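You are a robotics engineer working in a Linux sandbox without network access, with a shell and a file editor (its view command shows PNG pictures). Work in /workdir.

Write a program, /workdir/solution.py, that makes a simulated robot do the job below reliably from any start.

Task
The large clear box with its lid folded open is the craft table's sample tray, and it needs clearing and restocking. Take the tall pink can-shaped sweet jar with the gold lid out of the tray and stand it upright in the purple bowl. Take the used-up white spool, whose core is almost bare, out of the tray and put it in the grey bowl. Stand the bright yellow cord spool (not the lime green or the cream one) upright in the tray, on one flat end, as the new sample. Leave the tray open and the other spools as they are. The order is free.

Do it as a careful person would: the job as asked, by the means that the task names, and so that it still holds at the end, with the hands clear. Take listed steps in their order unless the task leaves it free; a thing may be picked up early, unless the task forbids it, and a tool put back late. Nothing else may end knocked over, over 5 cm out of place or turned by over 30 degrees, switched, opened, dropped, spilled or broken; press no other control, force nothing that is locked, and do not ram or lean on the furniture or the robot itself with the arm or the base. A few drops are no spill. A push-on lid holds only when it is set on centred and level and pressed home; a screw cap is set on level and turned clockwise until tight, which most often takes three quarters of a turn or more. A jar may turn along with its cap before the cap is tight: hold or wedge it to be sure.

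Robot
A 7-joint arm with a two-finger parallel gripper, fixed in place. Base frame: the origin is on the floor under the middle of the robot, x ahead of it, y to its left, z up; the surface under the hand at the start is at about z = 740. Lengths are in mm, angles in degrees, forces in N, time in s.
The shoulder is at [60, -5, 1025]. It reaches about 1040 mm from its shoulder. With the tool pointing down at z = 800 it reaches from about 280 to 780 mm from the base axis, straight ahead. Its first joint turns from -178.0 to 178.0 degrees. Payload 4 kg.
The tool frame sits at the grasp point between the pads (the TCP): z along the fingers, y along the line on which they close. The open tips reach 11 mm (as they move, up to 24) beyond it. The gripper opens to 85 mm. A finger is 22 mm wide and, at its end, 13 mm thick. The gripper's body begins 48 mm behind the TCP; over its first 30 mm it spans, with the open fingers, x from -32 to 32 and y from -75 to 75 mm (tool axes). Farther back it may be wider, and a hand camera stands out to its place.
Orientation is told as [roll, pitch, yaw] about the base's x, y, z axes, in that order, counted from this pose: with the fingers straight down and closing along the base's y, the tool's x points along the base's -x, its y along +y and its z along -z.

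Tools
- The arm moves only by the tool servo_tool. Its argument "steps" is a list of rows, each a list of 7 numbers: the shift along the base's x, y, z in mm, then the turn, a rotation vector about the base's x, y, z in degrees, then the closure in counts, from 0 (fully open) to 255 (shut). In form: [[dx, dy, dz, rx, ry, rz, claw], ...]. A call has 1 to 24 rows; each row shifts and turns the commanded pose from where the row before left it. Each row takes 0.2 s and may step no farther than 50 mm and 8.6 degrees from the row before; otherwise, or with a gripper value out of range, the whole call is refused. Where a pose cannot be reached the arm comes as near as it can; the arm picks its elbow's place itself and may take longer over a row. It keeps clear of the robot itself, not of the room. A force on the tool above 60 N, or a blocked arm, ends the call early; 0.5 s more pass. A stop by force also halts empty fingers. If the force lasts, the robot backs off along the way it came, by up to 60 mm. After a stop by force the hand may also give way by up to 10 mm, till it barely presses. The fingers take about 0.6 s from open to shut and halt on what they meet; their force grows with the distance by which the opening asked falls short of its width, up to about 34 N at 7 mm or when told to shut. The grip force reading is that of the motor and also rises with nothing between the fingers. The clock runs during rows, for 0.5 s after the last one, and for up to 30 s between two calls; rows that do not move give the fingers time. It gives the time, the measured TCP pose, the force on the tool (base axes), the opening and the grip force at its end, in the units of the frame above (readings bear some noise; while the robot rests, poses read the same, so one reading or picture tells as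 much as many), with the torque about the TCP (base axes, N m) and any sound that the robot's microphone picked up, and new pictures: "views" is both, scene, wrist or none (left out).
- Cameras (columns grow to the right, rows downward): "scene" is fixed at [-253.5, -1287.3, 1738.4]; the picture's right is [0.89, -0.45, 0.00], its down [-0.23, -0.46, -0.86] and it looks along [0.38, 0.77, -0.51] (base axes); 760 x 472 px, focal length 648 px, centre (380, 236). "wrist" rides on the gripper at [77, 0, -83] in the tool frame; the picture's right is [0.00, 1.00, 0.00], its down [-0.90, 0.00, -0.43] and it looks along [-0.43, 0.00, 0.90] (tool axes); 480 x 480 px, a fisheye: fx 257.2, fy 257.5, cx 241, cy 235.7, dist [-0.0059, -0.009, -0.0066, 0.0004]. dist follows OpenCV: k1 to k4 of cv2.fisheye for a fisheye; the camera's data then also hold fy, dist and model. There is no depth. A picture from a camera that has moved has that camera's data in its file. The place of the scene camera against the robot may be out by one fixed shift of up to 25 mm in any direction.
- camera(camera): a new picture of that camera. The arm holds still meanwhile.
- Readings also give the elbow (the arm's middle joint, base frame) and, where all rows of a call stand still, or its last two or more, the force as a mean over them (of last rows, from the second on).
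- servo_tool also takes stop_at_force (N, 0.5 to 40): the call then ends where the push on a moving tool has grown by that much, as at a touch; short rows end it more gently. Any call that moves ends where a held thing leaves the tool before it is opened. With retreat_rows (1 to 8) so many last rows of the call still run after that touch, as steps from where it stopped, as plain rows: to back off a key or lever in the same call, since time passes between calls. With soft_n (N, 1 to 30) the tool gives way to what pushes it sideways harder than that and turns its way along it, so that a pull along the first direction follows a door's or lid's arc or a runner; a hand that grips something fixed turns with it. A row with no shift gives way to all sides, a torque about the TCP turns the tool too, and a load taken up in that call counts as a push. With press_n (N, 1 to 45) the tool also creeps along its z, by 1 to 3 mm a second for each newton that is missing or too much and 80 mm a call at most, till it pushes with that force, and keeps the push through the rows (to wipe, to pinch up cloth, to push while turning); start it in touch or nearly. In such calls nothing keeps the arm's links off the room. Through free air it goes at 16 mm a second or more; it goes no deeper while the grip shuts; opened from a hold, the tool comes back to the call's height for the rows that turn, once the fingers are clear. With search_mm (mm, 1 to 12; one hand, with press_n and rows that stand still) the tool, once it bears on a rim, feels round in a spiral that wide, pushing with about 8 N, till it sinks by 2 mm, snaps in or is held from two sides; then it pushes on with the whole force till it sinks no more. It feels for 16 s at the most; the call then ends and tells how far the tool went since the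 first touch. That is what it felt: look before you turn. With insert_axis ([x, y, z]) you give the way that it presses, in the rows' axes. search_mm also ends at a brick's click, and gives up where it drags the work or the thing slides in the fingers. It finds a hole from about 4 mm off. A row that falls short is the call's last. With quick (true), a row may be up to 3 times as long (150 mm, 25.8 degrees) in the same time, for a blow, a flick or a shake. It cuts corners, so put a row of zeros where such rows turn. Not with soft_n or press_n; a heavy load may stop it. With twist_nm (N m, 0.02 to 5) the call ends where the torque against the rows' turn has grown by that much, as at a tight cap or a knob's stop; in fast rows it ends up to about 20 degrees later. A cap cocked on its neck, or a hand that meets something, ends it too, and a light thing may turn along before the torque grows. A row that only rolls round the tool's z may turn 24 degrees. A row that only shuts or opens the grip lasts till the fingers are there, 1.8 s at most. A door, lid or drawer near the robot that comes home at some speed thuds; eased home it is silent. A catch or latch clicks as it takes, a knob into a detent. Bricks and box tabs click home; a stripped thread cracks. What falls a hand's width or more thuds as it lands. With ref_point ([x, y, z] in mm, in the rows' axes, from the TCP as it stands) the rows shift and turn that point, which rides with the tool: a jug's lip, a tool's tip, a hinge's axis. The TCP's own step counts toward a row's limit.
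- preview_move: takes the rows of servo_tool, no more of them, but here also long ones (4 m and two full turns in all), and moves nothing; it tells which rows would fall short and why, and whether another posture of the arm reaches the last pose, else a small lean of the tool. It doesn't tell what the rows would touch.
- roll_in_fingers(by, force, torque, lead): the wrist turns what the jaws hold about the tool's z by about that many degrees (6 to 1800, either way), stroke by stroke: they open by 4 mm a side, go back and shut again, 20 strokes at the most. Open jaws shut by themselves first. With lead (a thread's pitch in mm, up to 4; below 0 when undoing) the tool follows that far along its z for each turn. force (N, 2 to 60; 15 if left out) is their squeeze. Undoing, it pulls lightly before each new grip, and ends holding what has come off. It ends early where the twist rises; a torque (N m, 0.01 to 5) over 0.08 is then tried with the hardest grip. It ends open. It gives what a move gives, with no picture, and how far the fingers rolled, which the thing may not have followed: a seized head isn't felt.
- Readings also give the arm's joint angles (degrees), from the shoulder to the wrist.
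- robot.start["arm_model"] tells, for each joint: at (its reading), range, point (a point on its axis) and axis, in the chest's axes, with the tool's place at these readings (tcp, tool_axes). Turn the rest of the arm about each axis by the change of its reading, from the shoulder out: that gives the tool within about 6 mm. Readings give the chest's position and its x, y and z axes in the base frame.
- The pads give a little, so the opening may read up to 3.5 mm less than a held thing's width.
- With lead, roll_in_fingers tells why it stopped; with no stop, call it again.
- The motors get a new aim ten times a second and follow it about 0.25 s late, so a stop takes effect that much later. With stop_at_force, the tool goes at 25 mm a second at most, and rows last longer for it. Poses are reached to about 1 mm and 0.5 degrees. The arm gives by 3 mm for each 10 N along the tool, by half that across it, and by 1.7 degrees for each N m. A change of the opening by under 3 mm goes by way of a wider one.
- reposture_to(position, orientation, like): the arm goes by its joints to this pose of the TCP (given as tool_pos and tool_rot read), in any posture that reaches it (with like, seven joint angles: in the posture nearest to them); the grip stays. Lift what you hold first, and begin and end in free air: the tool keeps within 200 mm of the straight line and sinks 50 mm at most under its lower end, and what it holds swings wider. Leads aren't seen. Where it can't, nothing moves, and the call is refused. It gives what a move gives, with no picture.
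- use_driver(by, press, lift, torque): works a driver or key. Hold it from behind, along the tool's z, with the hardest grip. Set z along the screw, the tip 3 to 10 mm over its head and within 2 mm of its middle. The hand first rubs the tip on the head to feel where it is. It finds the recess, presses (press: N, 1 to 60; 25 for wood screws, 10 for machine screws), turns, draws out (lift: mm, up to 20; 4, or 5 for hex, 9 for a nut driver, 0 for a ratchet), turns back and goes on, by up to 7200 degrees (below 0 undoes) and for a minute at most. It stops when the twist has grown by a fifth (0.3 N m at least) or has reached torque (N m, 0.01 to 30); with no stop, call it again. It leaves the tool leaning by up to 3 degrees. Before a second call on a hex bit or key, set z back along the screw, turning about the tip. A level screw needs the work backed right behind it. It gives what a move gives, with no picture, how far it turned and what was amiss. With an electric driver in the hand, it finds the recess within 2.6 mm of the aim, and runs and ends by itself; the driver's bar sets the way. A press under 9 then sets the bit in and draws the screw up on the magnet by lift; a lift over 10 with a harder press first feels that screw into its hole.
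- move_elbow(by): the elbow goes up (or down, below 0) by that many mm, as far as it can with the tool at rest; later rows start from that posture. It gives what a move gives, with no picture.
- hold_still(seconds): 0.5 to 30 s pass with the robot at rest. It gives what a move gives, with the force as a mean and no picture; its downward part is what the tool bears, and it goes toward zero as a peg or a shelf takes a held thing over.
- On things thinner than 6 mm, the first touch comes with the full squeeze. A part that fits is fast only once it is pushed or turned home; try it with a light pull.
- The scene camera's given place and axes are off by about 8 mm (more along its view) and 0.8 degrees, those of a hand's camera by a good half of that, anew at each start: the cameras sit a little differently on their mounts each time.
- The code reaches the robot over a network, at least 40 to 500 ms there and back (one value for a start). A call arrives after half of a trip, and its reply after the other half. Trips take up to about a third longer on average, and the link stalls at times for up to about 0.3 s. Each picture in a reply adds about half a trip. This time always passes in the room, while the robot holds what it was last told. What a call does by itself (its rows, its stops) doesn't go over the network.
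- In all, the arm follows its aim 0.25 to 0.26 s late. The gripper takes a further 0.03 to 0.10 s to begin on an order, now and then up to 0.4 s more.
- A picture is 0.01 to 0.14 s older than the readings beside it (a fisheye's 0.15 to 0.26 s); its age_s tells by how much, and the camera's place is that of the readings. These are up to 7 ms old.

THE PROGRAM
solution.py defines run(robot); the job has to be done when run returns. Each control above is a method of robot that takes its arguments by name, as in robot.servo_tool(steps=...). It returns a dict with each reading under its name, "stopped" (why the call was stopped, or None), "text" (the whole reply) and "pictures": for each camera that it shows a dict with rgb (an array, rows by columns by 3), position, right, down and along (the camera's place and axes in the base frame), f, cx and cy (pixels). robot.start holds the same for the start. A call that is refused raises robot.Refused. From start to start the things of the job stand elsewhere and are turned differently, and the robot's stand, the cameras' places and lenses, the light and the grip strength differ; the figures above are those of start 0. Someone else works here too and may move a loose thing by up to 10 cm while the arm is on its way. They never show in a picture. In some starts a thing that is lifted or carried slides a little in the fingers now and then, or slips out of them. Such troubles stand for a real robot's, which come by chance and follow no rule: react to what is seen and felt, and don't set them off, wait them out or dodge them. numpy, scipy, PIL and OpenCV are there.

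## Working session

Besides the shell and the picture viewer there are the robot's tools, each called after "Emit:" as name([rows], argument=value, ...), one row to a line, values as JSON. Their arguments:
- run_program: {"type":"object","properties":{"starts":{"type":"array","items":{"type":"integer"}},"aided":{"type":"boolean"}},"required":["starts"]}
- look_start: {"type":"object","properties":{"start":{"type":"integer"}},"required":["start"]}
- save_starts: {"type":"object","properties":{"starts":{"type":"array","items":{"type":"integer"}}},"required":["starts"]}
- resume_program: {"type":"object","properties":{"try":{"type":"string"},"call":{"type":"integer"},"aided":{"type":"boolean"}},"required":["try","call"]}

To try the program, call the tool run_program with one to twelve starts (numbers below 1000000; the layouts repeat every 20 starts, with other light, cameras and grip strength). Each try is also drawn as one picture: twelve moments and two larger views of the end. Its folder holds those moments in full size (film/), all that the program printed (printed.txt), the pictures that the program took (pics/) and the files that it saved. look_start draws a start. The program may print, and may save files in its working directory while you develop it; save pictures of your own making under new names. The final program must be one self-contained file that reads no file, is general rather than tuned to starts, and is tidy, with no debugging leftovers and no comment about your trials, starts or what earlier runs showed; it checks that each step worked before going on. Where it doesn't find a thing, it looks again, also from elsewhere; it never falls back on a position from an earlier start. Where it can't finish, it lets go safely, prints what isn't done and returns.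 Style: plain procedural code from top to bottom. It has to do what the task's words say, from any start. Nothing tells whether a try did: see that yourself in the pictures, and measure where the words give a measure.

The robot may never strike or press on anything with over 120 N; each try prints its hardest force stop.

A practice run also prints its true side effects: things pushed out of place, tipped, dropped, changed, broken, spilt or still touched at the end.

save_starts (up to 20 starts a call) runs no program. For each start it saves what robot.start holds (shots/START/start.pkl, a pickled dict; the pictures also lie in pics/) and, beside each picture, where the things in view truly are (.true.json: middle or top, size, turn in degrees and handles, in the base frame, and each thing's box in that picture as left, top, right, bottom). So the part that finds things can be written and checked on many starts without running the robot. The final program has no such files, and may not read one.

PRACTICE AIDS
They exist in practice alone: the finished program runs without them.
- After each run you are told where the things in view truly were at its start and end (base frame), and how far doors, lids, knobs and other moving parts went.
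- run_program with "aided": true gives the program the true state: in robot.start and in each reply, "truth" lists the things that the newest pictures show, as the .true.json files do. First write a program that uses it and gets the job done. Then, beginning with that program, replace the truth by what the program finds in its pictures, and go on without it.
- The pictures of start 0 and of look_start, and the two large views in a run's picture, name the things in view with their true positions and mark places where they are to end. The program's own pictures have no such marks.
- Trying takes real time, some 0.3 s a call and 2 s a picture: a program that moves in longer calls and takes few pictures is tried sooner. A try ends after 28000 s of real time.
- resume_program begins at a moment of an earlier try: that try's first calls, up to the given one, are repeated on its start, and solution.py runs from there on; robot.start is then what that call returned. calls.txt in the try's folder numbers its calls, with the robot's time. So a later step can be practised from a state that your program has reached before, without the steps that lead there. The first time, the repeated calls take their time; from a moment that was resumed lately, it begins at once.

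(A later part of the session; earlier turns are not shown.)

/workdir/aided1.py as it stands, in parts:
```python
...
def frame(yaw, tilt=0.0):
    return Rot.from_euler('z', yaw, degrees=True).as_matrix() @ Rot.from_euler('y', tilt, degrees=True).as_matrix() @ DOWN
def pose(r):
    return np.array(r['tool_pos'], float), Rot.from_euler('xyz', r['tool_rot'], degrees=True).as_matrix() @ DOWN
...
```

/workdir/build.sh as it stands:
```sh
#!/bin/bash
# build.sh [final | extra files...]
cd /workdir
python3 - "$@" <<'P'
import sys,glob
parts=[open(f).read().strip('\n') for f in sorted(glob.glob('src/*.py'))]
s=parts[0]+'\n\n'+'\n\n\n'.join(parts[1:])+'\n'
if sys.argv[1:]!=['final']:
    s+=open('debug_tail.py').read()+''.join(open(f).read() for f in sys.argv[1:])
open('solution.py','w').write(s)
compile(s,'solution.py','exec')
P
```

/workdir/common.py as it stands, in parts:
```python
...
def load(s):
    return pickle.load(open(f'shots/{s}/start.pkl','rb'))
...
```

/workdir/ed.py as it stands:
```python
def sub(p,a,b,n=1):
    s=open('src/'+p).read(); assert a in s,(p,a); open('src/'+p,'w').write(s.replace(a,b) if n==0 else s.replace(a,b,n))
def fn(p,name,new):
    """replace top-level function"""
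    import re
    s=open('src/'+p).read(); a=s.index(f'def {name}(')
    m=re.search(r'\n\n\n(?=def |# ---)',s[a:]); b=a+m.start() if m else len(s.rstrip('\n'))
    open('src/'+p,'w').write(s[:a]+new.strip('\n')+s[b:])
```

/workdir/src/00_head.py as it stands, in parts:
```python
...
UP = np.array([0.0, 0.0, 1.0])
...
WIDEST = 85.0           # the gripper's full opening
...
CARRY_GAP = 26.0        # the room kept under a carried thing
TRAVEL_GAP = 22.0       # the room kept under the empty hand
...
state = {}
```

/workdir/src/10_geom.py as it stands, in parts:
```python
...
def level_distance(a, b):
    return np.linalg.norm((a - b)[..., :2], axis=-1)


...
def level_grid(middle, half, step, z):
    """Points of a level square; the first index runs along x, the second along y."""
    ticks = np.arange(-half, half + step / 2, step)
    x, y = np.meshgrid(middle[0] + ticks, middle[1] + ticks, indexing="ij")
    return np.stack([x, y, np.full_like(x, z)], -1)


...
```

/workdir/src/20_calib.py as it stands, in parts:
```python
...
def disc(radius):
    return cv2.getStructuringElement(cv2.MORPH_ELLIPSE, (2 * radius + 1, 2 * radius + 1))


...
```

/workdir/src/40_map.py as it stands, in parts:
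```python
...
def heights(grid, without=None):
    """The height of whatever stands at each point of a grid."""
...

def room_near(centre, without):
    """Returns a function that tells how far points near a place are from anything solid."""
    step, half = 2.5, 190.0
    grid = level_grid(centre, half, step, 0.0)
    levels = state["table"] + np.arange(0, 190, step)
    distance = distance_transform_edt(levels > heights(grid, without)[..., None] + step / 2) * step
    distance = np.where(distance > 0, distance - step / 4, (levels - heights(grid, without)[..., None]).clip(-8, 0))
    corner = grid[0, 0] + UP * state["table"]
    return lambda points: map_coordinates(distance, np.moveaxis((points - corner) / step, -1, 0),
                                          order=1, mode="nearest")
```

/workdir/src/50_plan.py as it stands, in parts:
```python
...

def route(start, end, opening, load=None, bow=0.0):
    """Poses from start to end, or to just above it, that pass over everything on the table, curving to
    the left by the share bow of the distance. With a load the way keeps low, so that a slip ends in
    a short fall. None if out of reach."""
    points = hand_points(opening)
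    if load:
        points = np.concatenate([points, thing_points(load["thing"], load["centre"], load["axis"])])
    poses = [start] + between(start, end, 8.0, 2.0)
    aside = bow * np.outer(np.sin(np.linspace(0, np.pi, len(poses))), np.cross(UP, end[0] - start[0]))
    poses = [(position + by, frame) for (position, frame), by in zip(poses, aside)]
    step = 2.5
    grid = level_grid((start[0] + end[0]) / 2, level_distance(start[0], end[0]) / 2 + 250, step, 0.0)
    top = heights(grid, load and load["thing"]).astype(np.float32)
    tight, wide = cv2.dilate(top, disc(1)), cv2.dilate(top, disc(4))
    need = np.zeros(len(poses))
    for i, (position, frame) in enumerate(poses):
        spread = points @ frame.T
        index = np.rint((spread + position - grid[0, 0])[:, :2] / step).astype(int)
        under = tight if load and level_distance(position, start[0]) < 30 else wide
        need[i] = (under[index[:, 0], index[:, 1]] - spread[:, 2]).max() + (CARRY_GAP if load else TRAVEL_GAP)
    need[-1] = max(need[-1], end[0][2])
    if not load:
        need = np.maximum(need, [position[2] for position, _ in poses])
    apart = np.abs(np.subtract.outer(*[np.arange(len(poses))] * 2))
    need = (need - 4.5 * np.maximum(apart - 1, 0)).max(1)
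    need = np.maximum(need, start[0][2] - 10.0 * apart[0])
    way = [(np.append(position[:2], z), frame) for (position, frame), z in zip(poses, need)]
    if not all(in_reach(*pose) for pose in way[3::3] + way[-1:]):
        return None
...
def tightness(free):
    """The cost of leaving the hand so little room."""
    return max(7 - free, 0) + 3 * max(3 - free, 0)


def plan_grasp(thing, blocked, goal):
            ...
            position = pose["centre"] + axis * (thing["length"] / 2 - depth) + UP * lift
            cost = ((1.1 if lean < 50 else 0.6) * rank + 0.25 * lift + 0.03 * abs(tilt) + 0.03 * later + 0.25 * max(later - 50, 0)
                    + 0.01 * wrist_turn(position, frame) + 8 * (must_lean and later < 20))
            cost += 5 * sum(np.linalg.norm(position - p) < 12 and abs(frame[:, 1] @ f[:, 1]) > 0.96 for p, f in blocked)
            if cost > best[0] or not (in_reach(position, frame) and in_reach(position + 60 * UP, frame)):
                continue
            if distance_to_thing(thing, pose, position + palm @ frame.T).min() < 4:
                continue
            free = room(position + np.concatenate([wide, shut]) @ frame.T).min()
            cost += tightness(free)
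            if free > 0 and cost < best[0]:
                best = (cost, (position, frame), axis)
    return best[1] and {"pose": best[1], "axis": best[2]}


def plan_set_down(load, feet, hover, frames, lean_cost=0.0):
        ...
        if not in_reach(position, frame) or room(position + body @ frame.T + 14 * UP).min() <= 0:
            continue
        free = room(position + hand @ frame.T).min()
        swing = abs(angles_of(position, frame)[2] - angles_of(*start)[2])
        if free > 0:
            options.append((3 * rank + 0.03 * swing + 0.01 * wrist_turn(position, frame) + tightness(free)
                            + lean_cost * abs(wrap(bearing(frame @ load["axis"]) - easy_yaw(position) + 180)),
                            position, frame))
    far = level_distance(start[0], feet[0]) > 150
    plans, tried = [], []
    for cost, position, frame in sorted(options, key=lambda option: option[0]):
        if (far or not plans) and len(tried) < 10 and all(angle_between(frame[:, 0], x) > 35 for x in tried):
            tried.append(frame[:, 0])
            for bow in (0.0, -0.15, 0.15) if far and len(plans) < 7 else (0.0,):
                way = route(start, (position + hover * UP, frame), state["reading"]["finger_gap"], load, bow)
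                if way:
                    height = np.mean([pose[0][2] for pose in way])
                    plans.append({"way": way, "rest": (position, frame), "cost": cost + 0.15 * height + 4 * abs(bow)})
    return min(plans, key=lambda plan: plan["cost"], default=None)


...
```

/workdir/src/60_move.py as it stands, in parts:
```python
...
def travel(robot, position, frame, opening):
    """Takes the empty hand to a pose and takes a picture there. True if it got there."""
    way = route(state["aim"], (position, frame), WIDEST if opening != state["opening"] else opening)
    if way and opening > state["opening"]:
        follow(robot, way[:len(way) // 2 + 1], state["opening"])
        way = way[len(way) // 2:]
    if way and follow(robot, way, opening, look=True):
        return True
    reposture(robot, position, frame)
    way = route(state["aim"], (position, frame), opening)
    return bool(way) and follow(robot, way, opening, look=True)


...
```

```bash
cd /workdir && python3 -m cProfile -s cumtime t9.py 2>&1 | grep -E "plan_set_down|route|heights|in_reach|between|room_near|hand_points|thing_points|cylinder_top|angles_of|dilate|map_value|level_grid|distance_transform" | head -20
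```

```text
       25    0.323    0.013   55.362    2.214 50_plan.py:170(plan_set_down)
      150    1.598    0.011   39.478    0.263 50_plan.py:81(route)
      208    1.442    0.007   35.133    0.169 40_map.py:68(heights)
     1040    0.981    0.001   21.364    0.021 40_map.py:55(cylinder_top)
       29    0.576    0.020   13.856    0.478 40_map.py:91(room_near)
       29    0.936    0.032   10.961    0.378 _morphology.py:2436(distance_transform_edt)
    17708    2.101    0.000    6.001    0.000 50_plan.py:44(angles_of)
    11120    0.466    0.000    4.541    0.000 50_plan.py:60(in_reach)
      208    0.592    0.003    2.585    0.012 40_map.py:3(map_value)
      472    1.600    0.003    1.600    0.003 {dilate}
     8811    0.152    0.000    0.799    0.000 10_geom.py:25(angle_between)
      202    0.517    0.003    0.780    0.004 50_plan.py:71(between)
      183    0.014    0.000    0.422    0.002 50_plan.py:17(hand_points)
      215    0.013    0.000    0.368    0.002 10_geom.py:94(level_grid)
      175    0.032    0.000    0.113    0.001 50_plan.py:30(thing_points)
```

```bash
cd /workdir && python3 - <<'P'
from ed import *
sub('10_geom.py','''    return np.linalg.norm((a - b)[..., :2], axis=-1)''','''    return np.sqrt((a[..., 0] - b[..., 0]) ** 2 + (a[..., 1] - b[..., 1]) ** 2)''')
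sub('40_map.py','''    distance = distance_transform_edt(levels > heights(grid, without)[..., None] + step / 2) * step
    distance = np.where(distance > 0, distance - step / 4, (levels - heights(grid, without)[..., None]).clip(-8, 0))
''','''    above = levels - heights(grid, without)[..., None]
    distance = distance_transform_edt(above > step / 2) * step
    distance = np.where(distance > 0, distance - step / 4, above.clip(-8, 0))
''')
sub('40_map.py','''def room_near(''','''def skyline(start, end, without=None):
    """Returns a function that tells how high things stand under points between two places,
    or within a wide or a narrow margin beside them."""
    step = 2.5
    grid = level_grid((start + end) / 2, level_distance(start, end) / 2 + 280, step, 0.0)
    top = heights(grid, without).astype(np.float32)
    tops = {True: cv2.dilate(top, disc(1)), False: cv2.dilate(top, disc(4))}
    return lambda points, narrow: tops[narrow][tuple(np.rint((points - grid[0, 0])[:, :2] / step).astype(int).T)]


def room_near(''')
sub('50_plan.py','''def route(start, end, opening, load=None, bow=0.0):
    """Poses from start to end, or to just above it, that pass over everything on the table, curving to
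    the left by the share bow of the distance. With a load the way keeps low, so that a slip ends in
    a short fall. None if out of reach."""''','''def route(start, end, under, opening, load=None, bow=0.0):
    """Poses from start to end, or to just above it, that pass over the skyline "under", curving to the
    left by the share bow of the distance. With a load the way keeps low, so that a slip ends in a short
    fall. None if out of reach."""''')
sub('50_plan.py','''    step = 2.5
    grid = level_grid((start[0] + end[0]) / 2, level_distance(start[0], end[0]) / 2 + 250, step, 0.0)
    top = heights(grid, load and load["thing"]).astype(np.float32)
    tight, wide = cv2.dilate(top, disc(1)), cv2.dilate(top, disc(4))
''','')
sub('50_plan.py','''        index = np.rint((spread + position - grid[0, 0])[:, :2] / step).astype(int)
        under = tight if load and level_distance(position, start[0]) < 30 else wide
        need[i] = (under[index[:, 0], index[:, 1]] - spread[:, 2]).max() + (CARRY_GAP if load else TRAVEL_GAP)
''','''        top = under(position + spread, bool(load and level_distance(position, start[0]) < 30))
        need[i] = (top - spread[:, 2]).max() + (CARRY_GAP if load else TRAVEL_GAP)
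''')
sub('50_plan.py','''    far = level_distance(start[0], feet[0]) > 150
''','''    under, far = skyline(start[0], feet[0], thing), level_distance(start[0], feet[0]) > 150
''')
sub('50_plan.py','''way = route(start, (position + hover * UP, frame), state["reading"]["finger_gap"], load, bow)''','''way = route(start, (position + hover * UP, frame), under, state["reading"]["finger_gap"], load, bow)''')
sub('60_move.py','''    way = route(state["aim"], (position, frame), WIDEST if opening != state["opening"] else opening)
''','''    way = route(state["aim"], (position, frame), skyline(state["aim"][0], position),
                opening if opening == state["opening"] else WIDEST)
''')
sub('60_move.py','''    way = route(state["aim"], (position, frame), opening)
''','''    way = route(state["aim"], (position, frame), skyline(state["aim"][0], position), opening)
''')
P
grep -n "level_distance(" src/*.py | grep -v "def " | cut -c1-170 | head -70; python3 t9.py
```

```text
src/30_cast.py:136:    score = (total / weight * (level_distance(grid, near) <= reach) * map_value("on_table", grid)).astype(np.float32)
src/30_cast.py:149:    peaks = (score > least) & (score == cv2.dilate(score, disc(13))) & (level_distance(grid, near) <= reach)
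src/40_map.py:44:    foot, away = pose["centre"][2] - thing["length"] / 2, level_distance(grid, pose["centre"])
src/40_map.py:63:        inside = level_distance(grid, centre) < radius
src/40_map.py:86:            out = level_distance(grid, poses[goal["name"]]["centre"]) / goal["radius"]
src/40_map.py:95:    grid = level_grid((start + end) / 2, level_distance(start, end) / 2 + 280, step, 0.0)
src/50_plan.py:94:        top = under(position + spread, bool(load and level_distance(position, start[0]) < 30))
src/50_plan.py:183:    under, far = skyline(start[0], feet[0], thing), level_distance(start[0], feet[0]) > 150
src/50_plan.py:202:    out = level_distance(grid, state["shoulder"])
src/50_plan.py:203:    cost = level_distance(grid, near) + 4 * np.maximum(110 - room, 0) + 2 * np.maximum(370 - out, 0)
src/50_plan.py:208:        cost[level_distance(grid, spots[-1]) < 70] = np.inf
src/60_move.py:52:        far = max(level_distance(state["aim"][0], state["shoulder"]) - 700, 0)
src/60_move.py:83:    far = ramp(level_distance(target, state["shoulder"]), 420, 760)
src/70_job.py:64:            if level_distance(pose_of(thing)["centre"], near) < 70:
src/70_job.py:75:        if other is not thing and was and level_distance(was["centre"], pose_of(thing)["centre"]) < 200:
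src/70_job.py:89:    return level_distance(now["centre"], was["centre"]) > 7
src/70_job.py:153:    gone = np.array([level_distance(position, start) for position, _ in way])
src/70_job.py:169:    return level_distance(position, state["aim"][0]) < 5 and np.allclose(frame, state["aim"][1], atol=0.03)
src/70_job.py:221:        if holding() and level_distance(held_pose(load)["centre"], pose_of(goal)["centre"]) < 170:
src/70_job.py:262:        inside = level_distance(pose["centre"], target["centre"]) < goal["radius"] - thing["radius"]
src/70_job.py:285:                state["neighbours"] = [c for c in rings(views, centre, 130, 0.6) if level_distance(c, centre) > 40]
src/70_job.py:287:            load = pick(robot, thing, goal, blocked, any(level_distance(c, centre) < 4 for c in earlier[-1:]))
013_start3 [879. 163. 820.] [  0.  30. 180.]
  0.74 [879. 163. 846.] 180 [58, 71, 71]
  0.83 [739. 137. 827.] 165 [71, 71, 71, 71, 66, 52]
  0.89 [589. 165. 822.] 148 [26, 26, 26, 26, 34, 47]
  0.75 [458. 114. 863.] 134 [61, 74, 88, 88, 88, 88]
  0.49 [320.  59. 837.] 114 [86, 83, 79, 75, 71, 64, 62]
013_start9 [881. 164. 817.] [  0.  30. 180.]
  0.96 [881. 164. 843.] 180 [56, 69, 69]
  0.86 [730. 197. 825.] 165 [69, 69, 69, 69, 64, 51]
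  0.78 [578. 205. 800.] 149 [26, 26, 26, 26, 26, 26]
  0.78 [434. 174. 848.] 134 [26, 34, 47, 61, 66, 74]
  0.61 [320.  59. 836.] 114 [80, 80, 78, 75, 72, 69, 62]
015_start13 [881. 115. 819.] [  0.  24. 180.]
  0.96 [881. 115. 845.] 180 [59, 72, 72]
  0.99 [745. 146. 836.] 216 [72, 72, 72, 72, 72, 63]
  0.97 [601. 157. 799.] 252 [33, 26, 26, 26, 26, 26]
  0.92 [453. 132. 840.] 288 [26, 26, 26, 39, 53, 66]
  0.82 [341.  30. 843.] 330 [80, 83, 81, 78, 75, 72, 70]
  0.49 [320.  10. 835.] 340 [58, 62]
013_start10 [881. 213. 819.] [  0.  30. 180.]
  0.76 [881. 213. 845.] 180 [58, 71, 71]
  0.66 [730. 246. 832.] 167 [71, 71, 71, 71, 71, 57]
  0.75 [596. 201. 822.] 158 [27, 26, 26, 26, 34, 47]
  0.63 [462. 156. 862.] 148 [61, 74, 88, 88, 88, 88]
  0.55 [320. 108. 836.] 138 [86, 84, 80, 75, 71, 64, 62]
```

```bash
cd /workdir && python3 - <<'P'
from ed import *
sub('40_map.py','''    return lambda points, narrow: tops[narrow][tuple(np.rint((points - grid[0, 0])[:, :2] / step).astype(int).T)]
''','''
    def under(points, narrow):
        index = np.rint((points - grid[0, 0])[:, :2] / step).astype(int).clip(0, len(grid) - 1)
        return tops[narrow][index[:, 0], index[:, 1]]

    return under
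''')
sub('50_plan.py','''            free = room(position + np.concatenate([wide, shut]) @ frame.T).min()
            cost += tightness(free)
''','''            hand = position + np.concatenate([wide, shut]) @ frame.T
            free, below_foot = room(hand).min(), ((hand - pose["centre"]) @ axis).min() < 2 - thing["length"] / 2
            cost += tightness(free) + 10 * (thing["must_stand"] and below_foot)
''')
P
./build.sh && python3 t9.py | head -8; cat debug_tail.py | head -90
```

```text
013_start3 [879. 163. 820.] [  0.  30. 180.]
  0.66 [879. 163. 846.] 180 [58, 71, 71]
  0.69 [739. 137. 827.] 165 [71, 71, 71, 71, 66, 52]
  0.74 [589. 165. 822.] 148 [26, 26, 26, 26, 34, 47]
  0.78 [458. 114. 863.] 134 [61, 74, 88, 88, 88, 88]
  0.64 [320.  59. 837.] 114 [86, 83, 79, 75, 71, 64, 62]
013_start9 [881. 164. 817.] [  0.  30. 180.]
  0.84 [881. 164. 843.] 180 [56, 69, 69]


# ======== development only ========
import pickle, time, traceback
_LOG = []
_T = {}
_ARM = {'arm_model': {'at': [-4.84, 27.94, 36.0, 78.24, -16.3, 78.98, -139.27], 'range': [[-175.0, 175.0], [-126.0, 126.0], [-175.0, 175.0], [2.0, 145.0], [-175.0, 175.0], [-117.0, 117.0], [-175.0, 175.0]], 'point': [[60.0, 0.0, -128.4], [59.5, -5.4, 0.0], [157.2, -20.0, 185.9], [259.2, -23.5, 370.0], [417.9, -152.1, 328.4], [496.8, -219.8, 308.2], [497.0, -219.7, 140.7]], 'axis': [[0.0, 0.0, 1.0], [0.0843, 0.9964, 0.0], [-0.4669, 0.0395, -0.8835], [0.5857, 0.7623, -0.2754], [-0.7438, 0.6405, 0.191], [0.6526, 0.7577, 0.0001], [-0.0002, 0.0, 1.0]], 'slides': [False, False, False, False, False, False, False], 'tcp': [497.0, -219.7, -1.3], 'tool_axes': [[-1.0, 0.0001, -0.0002], [0.0001, 1.0, 0.0], [0.0002, 0.0, -1.0]]}}
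def _say(*a):
    open('trace.txt', 'a').write(' '.join(map(str, a)) + '\n')
def _short(x):
    if isinstance(x, dict):
        if 'rgb' in x: return 'view'
        if 'parts' in x or 'half' in x: return x['name'].split()[0]
        return '{' + ' '.join(f'{_short(v)}' for k, v in x.items() if k not in ('way', 'thing', 'total', 'first_centre', 'first_gap')) + '}'
    if isinstance(x, np.ndarray):
        if x.shape == (3, 3) and np.abs(x).max() <= 1.01: return 'rpy' + str(np.round(Rotation.from_matrix(x @ FINGERS_DOWN).as_euler('xyz', degrees=True)).astype(int).tolist())
        return 'UP' if x.shape == (3,) and (x == UP).all() else str((np.round(x, 2) if np.abs(x).max(initial=0) <= 1 else np.round(x).astype(int)).tolist()).replace(' ', '')
    if isinstance(x, (list, tuple)): return '(' + ','.join(_short(v) for v in x[:8]) + ')'
    if isinstance(x, (float, np.floating)): return f'{x:.2f}'
    return '' if isinstance(x, _Proxy) else str(x)
def _wrap(name):
    f = globals()[name]
    def g(*a, **k):
        t = time.process_time(); r = f(*a, **k)
        extra = ''
        if name == 'calibrate': extra = _short(state['mount']) + _short(state['table'])
        if name == 'check_load': extra = _short(a[0])
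        if name == 'check_load':
            if _T.get('load') == extra: return r
            _T['load'] = extra
        if name == 'plan_set_down':
            if _T.get('plan') == _short(r): return r
            _T['plan'] = _short(r)
        if name in ('hangs_loose', 'has_moved') and not r: return r
        _say(f'  {name}', ' '.join(_short(x) for x in a if isinstance(x, dict) and 'name' in x), '->', _short(r), extra, f'[{time.process_time() - t:.0f}s]' if time.process_time() - t > 4 else '')
        return r
    globals()[name] = g
for _n in _WRAP if '_WRAP' in globals() else ('calibrate', 'find', 'hangs_loose', 'has_moved', 'plan_grasp', 'plan_set_down', 'pick', 'check_load', 'find_neighbours', 'is_in', 'free_spots', 'move_into', 'restore'):
    if _n in globals(): _wrap(_n)
class _Proxy:
    def __init__(s, robot): s._r = robot; s.start = dict(_ARM, **robot.start); s.Refused = robot.Refused; s.n = 0; s._note('start', {}, robot.start)
    def _note(s, name, k, r):
        tt = ''
        tr = r.get('truth') or []
        if isinstance(tr, dict): tr = tr['things']
        seen = set()
        for t in tr:
            n = t['name']
            if n not in ('sealed fruit drop jar', 'used-up cord spool', 'cord spool', 'kit bowl', 'slop bowl', 'card box') or n in seen: continue
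            seen.add(n)
            now = (t['centre'], t.get('tilt'))
            if n not in _T or np.linalg.norm(np.subtract(_T[n][0], now[0])) > 1.5 or abs(_T[n][1] - now[1]) > 3:
                tt += f" |{n.replace('sealed fruit drop ', '').split()[0]} {','.join(str(round(x)) for x in t['centre'])} t{t.get('tilt')}"
                _T[n] = now
        if r.get('pictures'): _LOG.append(dict(tag=str(s.n), r={a: b for a, b in r.items() if a != 'pictures'}, pics=r['pictures'], mount=np.array(state.get('mount', np.zeros(6))), table=state.get('table', 740.)))
        _say(f"#{s.n}{'P' if r.get('pictures') else ''}", '' if name == 'servo_tool' else name[:5], ','.join(str(round(x)) for x in r['tool_pos']), ','.join(str(round(x)) for x in r['tool_rot']), f"g{round(r['finger_gap'])}", str(r['stopped'] or '').replace('stopped in ', 'STOP ')[:34], r.get('sound') or '', tt if s.n else '')
    def __getattr__(s, name):
        def f(**k):
            try: r = getattr(s._r, name)(**k)
            except s.Refused as e:
                s.n += 1; _say(s.n, name, 'REFUSED', e); raise
            s.n += 1; s._note(name, k, r); return r
        return f
_run = run
def run(robot):
    try: (_TEST if '_TEST' in globals() else _run)(_Proxy(robot))
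    except Exception:
        _say(traceback.format_exc()); raise
    finally: pickle.dump(_LOG, open('log.pkl', 'wb'))
```

Emit:
run_program(starts=[3,9,11,14,15,16,17,18,19], aided=true)

```text
start 3: the program ran to its end; ended at 264 s after 62 calls; force stops 0; side effects: none; picture: runs/016_start3/film.png
truly, at the start (base frame, mm): sealed fruit drop jar middle [320.0, 93.0, 807.0], turned -90.0 degrees; kit bowl middle [395.0, 560.0, 765.0], turned -107.0 degrees; used-up cord spool middle [320.0, 17.0, 765.0], turned -90.0 degrees; slop bowl middle [331.0, -315.0, 770.0], turned 100.0 degrees; cord spool middle [882.0, 165.0, 808.0], turned -90.0 degrees; card box middle [320.0, 60.0, 758.0], turned -90.0 degrees; second jig outer clip lever middle [595.0, -10.0, 829.0], turned to -2.0 degrees (shut -2.0, open 24.0); letter clip middle [612.0, -5.0, 839.0], turned 15.0 degrees; card box lid middle [432.0, 60.0, 783.0], turned to 170.0 degrees (shut 0.0, open 170.0); workshop card middle [600.0, -260.0, 740.0], turned -85.0 degrees; bracelet jig middle [696.0, 18.0, 784.0], turned 15.0 degrees; second jig sliding post middle [727.0, 27.0, 784.0], slid to 0.0 (shut 0.0, open 140.0); rubber stamp middle [730.0, -270.0, 775.0], turned -84.0 degrees
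truly, at the end (base frame, mm): sealed fruit drop jar middle [394.0, 559.0, 809.0], turned -91.0 degrees; kit bowl middle [395.0, 560.0, 765.0], turned -107.0 degrees; used-up cord spool middle [332.0, -313.0, 767.0], turned -79.0 degrees; slop bowl middle [331.0, -315.0, 770.0], turned 100.0 degrees; cord spool middle [327.0, 53.0, 765.0], turned -137.0 degrees; card box middle [320.0, 60.0, 758.0], turned -90.0 degrees; workshop card middle [585.0, -400.0, 740.0], turned -97.0 degrees; workshop card middle [600.0, -260.0, 740.0], turned -85.0 degrees
truly, parts that move: second jig outer clip lever turns from -2 (shut) to 24 (open) degrees: -2 at the start, -2 to -2 on the way, -2 at the end; card box lid turns from 0 (shut) to 170 (open) degrees: 170 at the start, 170 to 170 on the way, 170 at the end; second jig sliding post slides from 0 (shut) to 140 (open) mm: 0 at the start, 0 to 0 on the way, 0 at the end; second jig inner clip lever turns from -2 (shut) to 24 (open) degrees: -2 at the start, -2 to -2 on the way, -2 at the end; second jig wing nut turns from 0 (shut) to 180 (open) degrees: 0 at the start, 0 to 0 on the way, 0 at the end; first jig outer clip lever turns from -2 (shut) to 24 (open) degrees: -2 at the start, -2 to -2 on the way, -2 at the end; first jig sliding post slides from 0 (shut) to 140 (open) mm: 0 at the start, 0 to 0 on the way, 0 at the end; red pliers arm turns from 0 (shut) to 10 (open) degrees: -0 at the start, -0 to -0 on the way, -0 at the end
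Done: the tray is cleared and restocked.

start 9: the program ran to its end; ended at 298 s after 63 calls; force stops 0; side effects: none; picture: runs/016_start9/film.png
truly, at the start (base frame, mm): sealed fruit drop jar middle [320.0, 93.0, 807.0], turned -90.0 degrees; kit bowl middle [264.0, 307.0, 765.0], turned 18.0 degrees; used-up cord spool middle [320.0, 17.0, 765.0], turned -90.0 degrees; slop bowl middle [259.0, -287.0, 770.0], turned -102.0 degrees; cord spool middle [882.0, 165.0, 808.0], turned -90.0 degrees; card box middle [320.0, 60.0, 758.0], turned -90.0 degrees; second jig outer clip lever middle [595.0, -10.0, 829.0], turned to -2.0 degrees (shut -2.0, open 24.0); workshop card middle [600.0, -260.0, 740.0], turned -85.0 degrees; letter clip middle [612.0, -5.0, 839.0], turned 15.0 degrees; workshop card middle [585.0, -400.0, 740.0], turned -97.0 degrees; rubber stamp middle [730.0, -270.0, 775.0], turned -84.0 degrees; card box lid middle [432.0, 60.0, 783.0], turned to 170.0 degrees (shut 0.0, open 170.0); pencil middle [690.0, -410.0, 744.0], turned -82.0 degrees; bracelet jig middle [696.0, 18.0, 784.0], turned 15.0 degrees; second jig sliding post middle [727.0, 27.0, 784.0], slid to 0.0 (shut 0.0, open 140.0); spare clip lever middle [591.0, -528.0, 752.0], turned to -35.0 degrees (shut -35.0, open 24.0)
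truly, at the end (base frame, mm): sealed fruit drop jar middle [263.0, 305.0, 809.0], turned -90.0 degrees; kit bowl middle [264.0, 307.0, 765.0], turned 18.0 degrees; used-up cord spool middle [259.0, -285.0, 767.0], turned -81.0 degrees; slop bowl middle [259.0, -287.0, 770.0], turned -102.0 degrees; cord spool middle [318.0, 60.0, 765.0], turned -155.0 degrees; card box middle [320.0, 60.0, 758.0], turned -90.0 degrees
truly, parts that move: second jig outer clip lever turns from -2 (shut) to 24 (open) degrees: -2 at the start, -2 to -2 on the way, -2 at the end; card box lid turns from 0 (shut) to 170 (open) degrees: 170 at the start, 170 to 170 on the way, 170 at the end; second jig sliding post slides from 0 (shut) to 140 (open) mm: 0 at the start, 0 to 0 on the way, 0 at the end; spare clip lever turns from -35 (shut) to 24 (open) degrees: -35 at the start, -35 to -35 on the way, -35 at the end; second jig inner clip lever turns from -2 (shut) to 24 (open) degrees: -2 at the start, -2 to -2 on the way, -2 at the end; second jig wing nut turns from 0 (shut) to 180 (open) degrees: 0 at the start, 0 to 0 on the way, 0 at the end; first jig outer clip lever turns from -2 (shut) to 24 (open) degrees: -2 at the start, -2 to -2 on the way, -2 at the end; first jig sliding post slides from 0 (shut) to 140 (open) mm: 0 at the start, 0 to 0 on the way, 0 at the end
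Done: the tray is cleared and restocked.

start 11: the program ran to its end; ended at 598 s after 126 calls; force stops 0; side effects: sweet jar tipped; kit bowl tipped; kit bowl was pushed out of place; picture: runs/016_start11/film.png
truly, at the start (base frame, mm): sealed fruit drop jar middle [320.0, 93.0, 807.0], turned -90.0 degrees; kit bowl middle [298.0, 319.0, 765.0], turned 111.0 degrees; used-up cord spool middle [320.0, 17.0, 765.0], turned -90.0 degrees; slop bowl middle [437.0, -402.0, 770.0], turned 133.0 degrees; cord spool middle [882.0, 165.0, 808.0], turned -90.0 degrees; card box middle [320.0, 60.0, 758.0], turned -90.0 degrees; card box lid middle [432.0, 60.0, 783.0], turned to 170.0 degrees (shut 0.0, open 170.0); second jig outer clip lever middle [595.0, -10.0, 829.0], turned to -2.0 degrees (shut -2.0, open 24.0); letter clip middle [612.0, -5.0, 839.0], turned 15.0 degrees; bracelet jig middle [696.0, 18.0, 784.0], turned 15.0 degrees; complex bracelet instruction sheet middle [670.0, 198.0, 740.0]; simple bracelet instruction sheet middle [670.0, 201.0, 740.0]; braid bracelet instruction sheet middle [673.0, 254.0, 741.0]; second jig sliding post middle [727.0, 27.0, 784.0], slid to 0.0 (shut 0.0, open 140.0); second jig inner clip lever middle [781.0, 41.0, 829.0], turned to -2.0 degrees (shut -2.0, open 24.0); first jig outer clip lever middle [641.0, 440.0, 829.0], turned to -2.0 degrees (shut -2.0, open 24.0)
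truly, at the end (base frame, mm): sealed fruit drop jar middle [295.0, 291.0, 774.0], turned -173.0 degrees; kit bowl middle [289.0, 380.0, 799.0], turned 138.0 degrees; used-up cord spool middle [436.0, -403.0, 767.0], turned -90.0 degrees; slop bowl middle [437.0, -402.0, 770.0], turned 133.0 degrees; cord spool middle [319.0, 61.0, 765.0], turned -154.0 degrees; card box middle [320.0, 60.0, 758.0], turned -90.0 degrees; workshop card middle [585.0, -400.0, 740.0], turned -97.0 degrees; spare clip lever middle [591.0, -528.0, 752.0], turned to -35.0 degrees (shut -35.0, open 24.0); dial middle [560.0, -620.0, 788.0], turned to 0.0 degrees (shut 0.0, open 355.0); letter clip middle [597.0, -539.0, 762.0], turned -65.0 degrees; session timer middle [560.0, -620.0, 757.0], turned -90.0 degrees; workshop card middle [600.0, -260.0, 740.0], turned -85.0 degrees; pencil middle [690.0, -410.0, 744.0], turned -82.0 degrees
truly, parts that move: card box lid turns from 0 (shut) to 170 (open) degrees: 170 at the start, 170 to 170 on the way, 170 at the end; second jig outer clip lever turns from -2 (shut) to 24 (open) degrees: -2 at the start, -2 to -2 on the way, -2 at the end; second jig sliding post slides from 0 (shut) to 140 (open) mm: 0 at the start, 0 to 0 on the way, 0 at the end; second jig inner clip lever turns from -2 (shut) to 24 (open) degrees: -2 at the start, -2 to -2 on the way, -2 at the end; first jig outer clip lever turns from -2 (shut) to 24 (open) degrees: -2 at the start, -2 to -2 on the way, -2 at the end; second jig wing nut turns from 0 (shut) to 180 (open) degrees: 0 at the start, 0 to 0 on the way, 0 at the end; red pliers arm turns from 0 (shut) to 10 (open) degrees: -0 at the start, -0 to -0 on the way, -0 at the end; spare clip lever turns from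 -35 (shut) to 24 (open) degrees: -35 at the start, -35 to -35 on the way, -35 at the end
Not done: the sweet jar is not in the purple bowl as asked.

start 14: the program ran to its end; ended at 261 s after 55 calls; force stops 0; side effects: none; picture: runs/016_start14/film.png
truly, at the start (base frame, mm): sealed fruit drop jar middle [320.0, 93.0, 807.0], turned -90.0 degrees; kit bowl middle [382.0, 342.0, 765.0], turned 125.0 degrees; used-up cord spool middle [320.0, 17.0, 765.0], turned -90.0 degrees; slop bowl middle [388.0, -185.0, 770.0], turned 152.0 degrees; cord spool middle [882.0, 165.0, 808.0], turned -90.0 degrees; card box middle [320.0, 60.0, 758.0], turned -90.0 degrees; card box lid middle [431.0, 60.0, 783.0], turned to 170.0 degrees (shut 0.0, open 170.0); first jig outer clip lever middle [641.0, 440.0, 829.0], turned to -2.0 degrees (shut -2.0, open 24.0); letter clip middle [655.0, 430.0, 839.0], turned -34.0 degrees; orange braided sample middle [533.0, 511.0, 742.0]
truly, at the end (base frame, mm): sealed fruit drop jar middle [381.0, 341.0, 809.0], turned -90.0 degrees; kit bowl middle [382.0, 342.0, 765.0], turned 125.0 degrees; used-up cord spool middle [387.0, -184.0, 767.0], turned -90.0 degrees; slop bowl middle [388.0, -185.0, 770.0], turned 152.0 degrees; cord spool middle [322.0, 60.0, 765.0], turned -146.0 degrees; card box middle [320.0, 60.0, 758.0], turned -90.0 degrees; workshop card middle [600.0, -260.0, 740.0], turned -85.0 degrees; workshop card middle [585.0, -400.0, 740.0], turned -97.0 degrees; card box lid middle [431.0, 60.0, 783.0], turned to 170.0 degrees (shut 0.0, open 170.0); second jig outer clip lever middle [595.0, -10.0, 829.0], turned to -2.0 degrees (shut -2.0, open 24.0); letter clip middle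 [612.0, -5.0, 839.0], turned 15.0 degrees; rubber stamp middle [730.0, -270.0, 775.0], turned -84.0 degrees
truly, parts that move: card box lid turns from 0 (shut) to 170 (open) degrees: 170 at the start, 170 to 170 on the way, 170 at the end; first jig outer clip lever turns from -2 (shut) to 24 (open) degrees: -2 at the start, -2 to -2 on the way, -2 at the end; second jig outer clip lever turns from -2 (shut) to 24 (open) degrees: -2 at the start, -2 to -2 on the way, -2 at the end; second jig sliding post slides from 0 (shut) to 140 (open) mm: 0 at the start, 0 to 0 on the way, 0 at the end; second jig inner clip lever turns from -2 (shut) to 24 (open) degrees: -2 at the start, -2 to -2 on the way, -2 at the end; second jig wing nut turns from 0 (shut) to 180 (open) degrees: 0 at the start, 0 to 0 on the way, 0 at the end; first jig sliding post slides from 0 (shut) to 140 (open) mm: 0 at the start, 0 to 0 on the way, 0 at the end; red pliers arm turns from 0 (shut) to 10 (open) degrees: -0 at the start, -0 to -0 on the way, -0 at the end
Done: the tray is cleared and restocked.

start 15: the program ran to its end; ended at 257 s after 56 calls; force stops 0; side effects: none; picture: runs/016_start15/film.png
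truly, at the start (base frame, mm): sealed fruit drop jar middle [320.0, 93.0, 807.0], turned -90.0 degrees; kit bowl middle [397.0, 266.0, 765.0], turned -107.0 degrees; used-up cord spool middle [320.0, 17.0, 765.0], turned -90.0 degrees; slop bowl middle [323.0, -275.0, 770.0], turned 96.0 degrees; cord spool middle [882.0, 165.0, 808.0], turned -90.0 degrees; card box middle [320.0, 60.0, 758.0], turned -90.0 degrees; second jig outer clip lever middle [595.0, -10.0, 829.0], turned to -2.0 degrees (shut -2.0, open 24.0); letter clip middle [612.0, -5.0, 839.0], turned 15.0 degrees; card box lid middle [432.0, 60.0, 783.0], turned to 170.0 degrees (shut 0.0, open 170.0); bracelet jig middle [696.0, 18.0, 784.0], turned 15.0 degrees; second jig sliding post middle [727.0, 27.0, 784.0], slid to 0.0 (shut 0.0, open 140.0); second jig inner clip lever middle [781.0, 41.0, 829.0], turned to -2.0 degrees (shut -2.0, open 24.0); second jig wing nut middle [755.0, 34.0, 787.0], turned to 0.0 degrees (shut 0.0, open 180.0); workshop card middle [600.0, -260.0, 740.0], turned -85.0 degrees; letter clip middle [798.0, 45.0, 839.0], turned 15.0 degrees; rubber stamp middle [730.0, -270.0, 775.0], turned -84.0 degrees
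truly, at the end (base frame, mm): sealed fruit drop jar middle [396.0, 265.0, 809.0], turned -90.0 degrees; kit bowl middle [397.0, 266.0, 765.0], turned -107.0 degrees; used-up cord spool middle [322.0, -276.0, 767.0], turned -96.0 degrees; slop bowl middle [323.0, -275.0, 770.0], turned 96.0 degrees; cord spool middle [320.0, 60.0, 765.0], turned -153.0 degrees; card box middle [320.0, 60.0, 758.0], turned -90.0 degrees; workshop card middle [585.0, -400.0, 740.0], turned -97.0 degrees; workshop card middle [600.0, -260.0, 740.0], turned -85.0 degrees
truly, parts that move: second jig outer clip lever turns from -2 (shut) to 24 (open) degrees: -2 at the start, -2 to -2 on the way, -2 at the end; card box lid turns from 0 (shut) to 170 (open) degrees: 170 at the start, 170 to 170 on the way, 170 at the end; second jig sliding post slides from 0 (shut) to 140 (open) mm: 0 at the start, 0 to 0 on the way, 0 at the end; second jig inner clip lever turns from -2 (shut) to 24 (open) degrees: -2 at the start, -2 to -2 on the way, -2 at the end; second jig wing nut turns from 0 (shut) to 180 (open) degrees: 0 at the start, 0 to 0 on the way, 0 at the end; first jig outer clip lever turns from -2 (shut) to 24 (open) degrees: -2 at the start, -2 to -2 on the way, -2 at the end; first jig sliding post slides from 0 (shut) to 140 (open) mm: 0 at the start, 0 to 0 on the way, 0 at the end; red pliers arm turns from 0 (shut) to 10 (open) degrees: -0 at the start, -0 to -0 on the way, -0 at the end
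Done: the tray is cleared and restocked.

start 16: the program ran to its end; ended at 248 s after 55 calls; force stops 0; side effects: none; picture: runs/016_start16/film.png
truly, at the start (base frame, mm): sealed fruit drop jar middle [320.0, 93.0, 807.0], turned -90.0 degrees; kit bowl middle [321.0, 326.0, 765.0], turned 177.0 degrees; used-up cord spool middle [320.0, 17.0, 765.0], turned -90.0 degrees; slop bowl middle [298.0, -195.0, 770.0], turned 45.0 degrees; cord spool middle [882.0, 165.0, 808.0], turned -90.0 degrees; card box middle [320.0, 60.0, 758.0], turned -90.0 degrees; second jig outer clip lever middle [595.0, -10.0, 829.0], turned to -2.0 degrees (shut -2.0, open 24.0); letter clip middle [612.0, -5.0, 839.0], turned 15.0 degrees; card box lid middle [432.0, 60.0, 783.0], turned to 170.0 degrees (shut 0.0, open 170.0); bracelet jig middle [696.0, 18.0, 784.0], turned 15.0 degrees; second jig sliding post middle [727.0, 27.0, 784.0], slid to 0.0 (shut 0.0, open 140.0); second jig inner clip lever middle [781.0, 41.0, 829.0], turned to -2.0 degrees (shut -2.0, open 24.0); letter clip middle [798.0, 45.0, 839.0], turned 15.0 degrees; complex bracelet instruction sheet middle [670.0, 198.0, 740.0]; simple bracelet instruction sheet middle [670.0, 201.0, 740.0]; workshop card middle [600.0, -260.0, 740.0], turned -85.0 degrees
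truly, at the end (base frame, mm): sealed fruit drop jar middle [322.0, 326.0, 809.0], turned -90.0 degrees; kit bowl middle [321.0, 326.0, 765.0], turned 177.0 degrees; used-up cord spool middle [298.0, -194.0, 767.0], turned -90.0 degrees; slop bowl middle [298.0, -195.0, 770.0], turned 45.0 degrees; cord spool middle [320.0, 59.0, 765.0], turned -147.0 degrees; card box middle [320.0, 60.0, 758.0], turned -90.0 degrees; card box lid middle [432.0, 60.0, 783.0], turned to 170.0 degrees (shut 0.0, open 170.0); workshop card middle [600.0, -260.0, 740.0], turned -85.0 degrees; workshop card middle [585.0, -400.0, 740.0], turned -97.0 degrees
truly, parts that move: second jig outer clip lever turns from -2 (shut) to 24 (open) degrees: -2 at the start, -2 to -2 on the way, -2 at the end; card box lid turns from 0 (shut) to 170 (open) degrees: 170 at the start, 170 to 170 on the way, 170 at the end; second jig sliding post slides from 0 (shut) to 140 (open) mm: 0 at the start, 0 to 0 on the way, 0 at the end; second jig inner clip lever turns from -2 (shut) to 24 (open) degrees: -2 at the start, -2 to -2 on the way, -2 at the end; second jig wing nut turns from 0 (shut) to 180 (open) degrees: 0 at the start, 0 to 0 on the way, 0 at the end; first jig outer clip lever turns from -2 (shut) to 24 (open) degrees: -2 at the start, -2 to -2 on the way, -2 at the end; first jig sliding post slides from 0 (shut) to 140 (open) mm: 0 at the start, 0 to 0 on the way, 0 at the end; red pliers arm turns from 0 (shut) to 10 (open) degrees: -0 at the start, -0 to -0 on the way, -0 at the end
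Done: the tray is cleared and restocked.

start 17: the program ran to its end; ended at 247 s after 54 calls; force stops 0; side effects: none; picture: runs/016_start17/film.png
truly, at the start (base frame, mm): sealed fruit drop jar middle [320.0, 93.0, 807.0], turned -90.0 degrees; kit bowl middle [267.0, 228.0, 765.0], turned -98.0 degrees; used-up cord spool middle [320.0, 17.0, 765.0], turned -90.0 degrees; slop bowl middle [264.0, -162.0, 770.0], turned -163.0 degrees; cord spool middle [882.0, 165.0, 808.0], turned -90.0 degrees; card box middle [320.0, 60.0, 758.0], turned -90.0 degrees; second jig outer clip lever middle [595.0, -10.0, 829.0], turned to -2.0 degrees (shut -2.0, open 24.0); workshop card middle [600.0, -260.0, 740.0], turned -85.0 degrees; letter clip middle [612.0, -5.0, 839.0], turned 15.0 degrees; workshop card middle [585.0, -400.0, 740.0], turned -97.0 degrees; rubber stamp middle [730.0, -270.0, 775.0], turned -84.0 degrees; card box lid middle [432.0, 60.0, 783.0], turned to 170.0 degrees (shut 0.0, open 170.0); pencil middle [690.0, -410.0, 744.0], turned -82.0 degrees; bracelet jig middle [696.0, 18.0, 784.0], turned 15.0 degrees; second jig sliding post middle [727.0, 27.0, 784.0], slid to 0.0 (shut 0.0, open 140.0); spare clip lever middle [591.0, -528.0, 752.0], turned to -35.0 degrees (shut -35.0, open 24.0)
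truly, at the end (base frame, mm): sealed fruit drop jar middle [266.0, 227.0, 809.0], turned -84.0 degrees; kit bowl middle [267.0, 228.0, 765.0], turned -98.0 degrees; used-up cord spool middle [266.0, -163.0, 767.0], turned -78.0 degrees; slop bowl middle [265.0, -162.0, 770.0], turned -163.0 degrees; cord spool middle [321.0, 61.0, 765.0], turned -161.0 degrees; card box middle [320.0, 60.0, 758.0], turned -90.0 degrees; card box lid middle [432.0, 60.0, 783.0], turned to 170.0 degrees (shut 0.0, open 170.0)
truly, parts that move: second jig outer clip lever turns from -2 (shut) to 24 (open) degrees: -2 at the start, -2 to -2 on the way, -2 at the end; card box lid turns from 0 (shut) to 170 (open) degrees: 170 at the start, 170 to 170 on the way, 170 at the end; second jig sliding post slides from 0 (shut) to 140 (open) mm: 0 at the start, 0 to 0 on the way, 0 at the end; spare clip lever turns from -35 (shut) to 24 (open) degrees: -35 at the start, -35 to -35 on the way, -35 at the end; second jig inner clip lever turns from -2 (shut) to 24 (open) degrees: -2 at the start, -2 to -2 on the way, -2 at the end; second jig wing nut turns from 0 (shut) to 180 (open) degrees: 0 at the start, 0 to 0 on the way, 0 at the end; first jig outer clip lever turns from -2 (shut) to 24 (open) degrees: -2 at the start, -2 to -2 on the way, -2 at the end; first jig sliding post slides from 0 (shut) to 140 (open) mm: 0 at the start, 0 to 0 on the way, 0 at the end
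Done: the tray is cleared and restocked.

start 18: the program ran to its end; ended at 261 s after 58 calls; force stops 0; side effects: none; picture: runs/016_start18/film.png
truly, at the start (base frame, mm): sealed fruit drop jar middle [320.0, 93.0, 807.0], turned -90.0 degrees; kit bowl middle [346.0, 261.0, 765.0], turned 32.0 degrees; used-up cord spool middle [320.0, 17.0, 765.0], turned -90.0 degrees; slop bowl middle [439.0, -339.0, 770.0], turned 108.0 degrees; cord spool middle [882.0, 165.0, 808.0], turned -90.0 degrees; card box middle [320.0, 60.0, 758.0], turned -90.0 degrees; second jig outer clip lever middle [595.0, -10.0, 829.0], turned to -2.0 degrees (shut -2.0, open 24.0); card box lid middle [432.0, 60.0, 783.0], turned to 170.0 degrees (shut 0.0, open 170.0); letter clip middle [612.0, -5.0, 839.0], turned 15.0 degrees; bracelet jig middle [696.0, 18.0, 784.0], turned 15.0 degrees; second jig sliding post middle [727.0, 27.0, 784.0], slid to 0.0 (shut 0.0, open 140.0); second jig inner clip lever middle [781.0, 41.0, 829.0], turned to -2.0 degrees (shut -2.0, open 24.0); letter clip middle [798.0, 45.0, 839.0], turned 15.0 degrees; complex bracelet instruction sheet middle [670.0, 198.0, 740.0]; simple bracelet instruction sheet middle [670.0, 201.0, 740.0]
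truly, at the end (base frame, mm): sealed fruit drop jar middle [344.0, 260.0, 809.0], turned -90.0 degrees; kit bowl middle [346.0, 261.0, 765.0], turned 32.0 degrees; used-up cord spool middle [439.0, -336.0, 767.0], turned -90.0 degrees; slop bowl middle [439.0, -339.0, 770.0], turned 108.0 degrees; cord spool middle [321.0, 58.0, 765.0], turned -147.0 degrees; card box middle [320.0, 60.0, 758.0], turned -90.0 degrees; workshop card middle [585.0, -400.0, 740.0], turned -97.0 degrees; workshop card middle [600.0, -260.0, 740.0], turned -85.0 degrees; spare clip lever middle [591.0, -528.0, 752.0], turned to -35.0 degrees (shut -35.0, open 24.0); letter clip middle [597.0, -539.0, 762.0], turned -65.0 degrees; dial middle [560.0, -620.0, 788.0], turned to 0.0 degrees (shut 0.0, open 355.0); session timer middle [560.0, -620.0, 757.0], turned -90.0 degrees; pencil middle [690.0, -410.0, 744.0], turned -82.0 degrees; rubber stamp middle [730.0, -270.0, 775.0], turned -84.0 degrees
truly, parts that move: second jig outer clip lever turns from -2 (shut) to 24 (open) degrees: -2 at the start, -2 to -2 on the way, -2 at the end; card box lid turns from 0 (shut) to 170 (open) degrees: 170 at the start, 170 to 170 on the way, 170 at the end; second jig sliding post slides from 0 (shut) to 140 (open) mm: 0 at the start, 0 to 0 on the way, 0 at the end; second jig inner clip lever turns from -2 (shut) to 24 (open) degrees: -2 at the start, -2 to -2 on the way, -2 at the end; second jig wing nut turns from 0 (shut) to 180 (open) degrees: 0 at the start, 0 to 0 on the way, 0 at the end; first jig outer clip lever turns from -2 (shut) to 24 (open) degrees: -2 at the start, -2 to -2 on the way, -2 at the end; first jig sliding post slides from 0 (shut) to 140 (open) mm: 0 at the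 start, 0 to 0 on the way, 0 at the end; red pliers arm turns from 0 (shut) to 10 (open) degrees: -0 at the start, -0 to -0 on the way, -0 at the end
Done: the tray is cleared and restocked.

start 19: the program ran to its end; ended at 511 s after 115 calls; force stops 0; side effects: none; picture: runs/016_start19/film.png
truly, at the start (base frame, mm): sealed fruit drop jar middle [320.0, 43.0, 807.0], turned -90.0 degrees; kit bowl middle [393.0, 301.0, 765.0], turned 151.0 degrees; used-up cord spool middle [320.0, -33.0, 765.0], turned -90.0 degrees; slop bowl middle [272.0, -416.0, 770.0], turned 15.0 degrees; cord spool middle [882.0, 115.0, 808.0], turned -90.0 degrees; card box middle [320.0, 10.0, 758.0], turned -90.0 degrees; workshop card middle [600.0, -310.0, 740.0], turned -85.0 degrees; second jig outer clip lever middle [595.0, -60.0, 829.0], turned to -2.0 degrees (shut -2.0, open 24.0); workshop card middle [585.0, -450.0, 740.0], turned -97.0 degrees; card box lid middle [431.0, 10.0, 783.0], turned to 170.0 degrees (shut 0.0, open 170.0); letter clip middle [612.0, -55.0, 839.0], turned 15.0 degrees
truly, at the end (base frame, mm): sealed fruit drop jar middle [395.0, 302.0, 809.0], turned -87.0 degrees; kit bowl middle [393.0, 301.0, 765.0], turned 151.0 degrees; used-up cord spool middle [228.0, -262.0, 765.0], turned -109.0 degrees; slop bowl middle [272.0, -416.0, 770.0], turned 15.0 degrees; cord spool middle [322.0, 11.0, 765.0], turned 81.0 degrees; card box middle [320.0, 10.0, 758.0], turned -90.0 degrees
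truly, parts that move: second jig outer clip lever turns from -2 (shut) to 24 (open) degrees: -2 at the start, -2 to -2 on the way, -2 at the end; card box lid turns from 0 (shut) to 170 (open) degrees: 170 at the start, 170 to 170 on the way, 170 at the end; second jig sliding post slides from 0 (shut) to 140 (open) mm: 0 at the start, 0 to 0 on the way, 0 at the end; second jig inner clip lever turns from -2 (shut) to 24 (open) degrees: -2 at the start, -2 to -2 on the way, -2 at the end; second jig wing nut turns from 0 (shut) to 180 (open) degrees: 0 at the start, 0 to 0 on the way, 0 at the end; first jig outer clip lever turns from -2 (shut) to 24 (open) degrees: -2 at the start, -2 to -2 on the way, -2 at the end; first jig sliding post slides from 0 (shut) to 140 (open) mm: 0 at the start, 0 to 0 on the way, 0 at the end; first jig inner clip lever turns from -2 (shut) to 24 (open) degrees: -2 at the start, -2 to -2 on the way, -2 at the end
Not done: the used-up spool is not in the grey bowl as asked.
```

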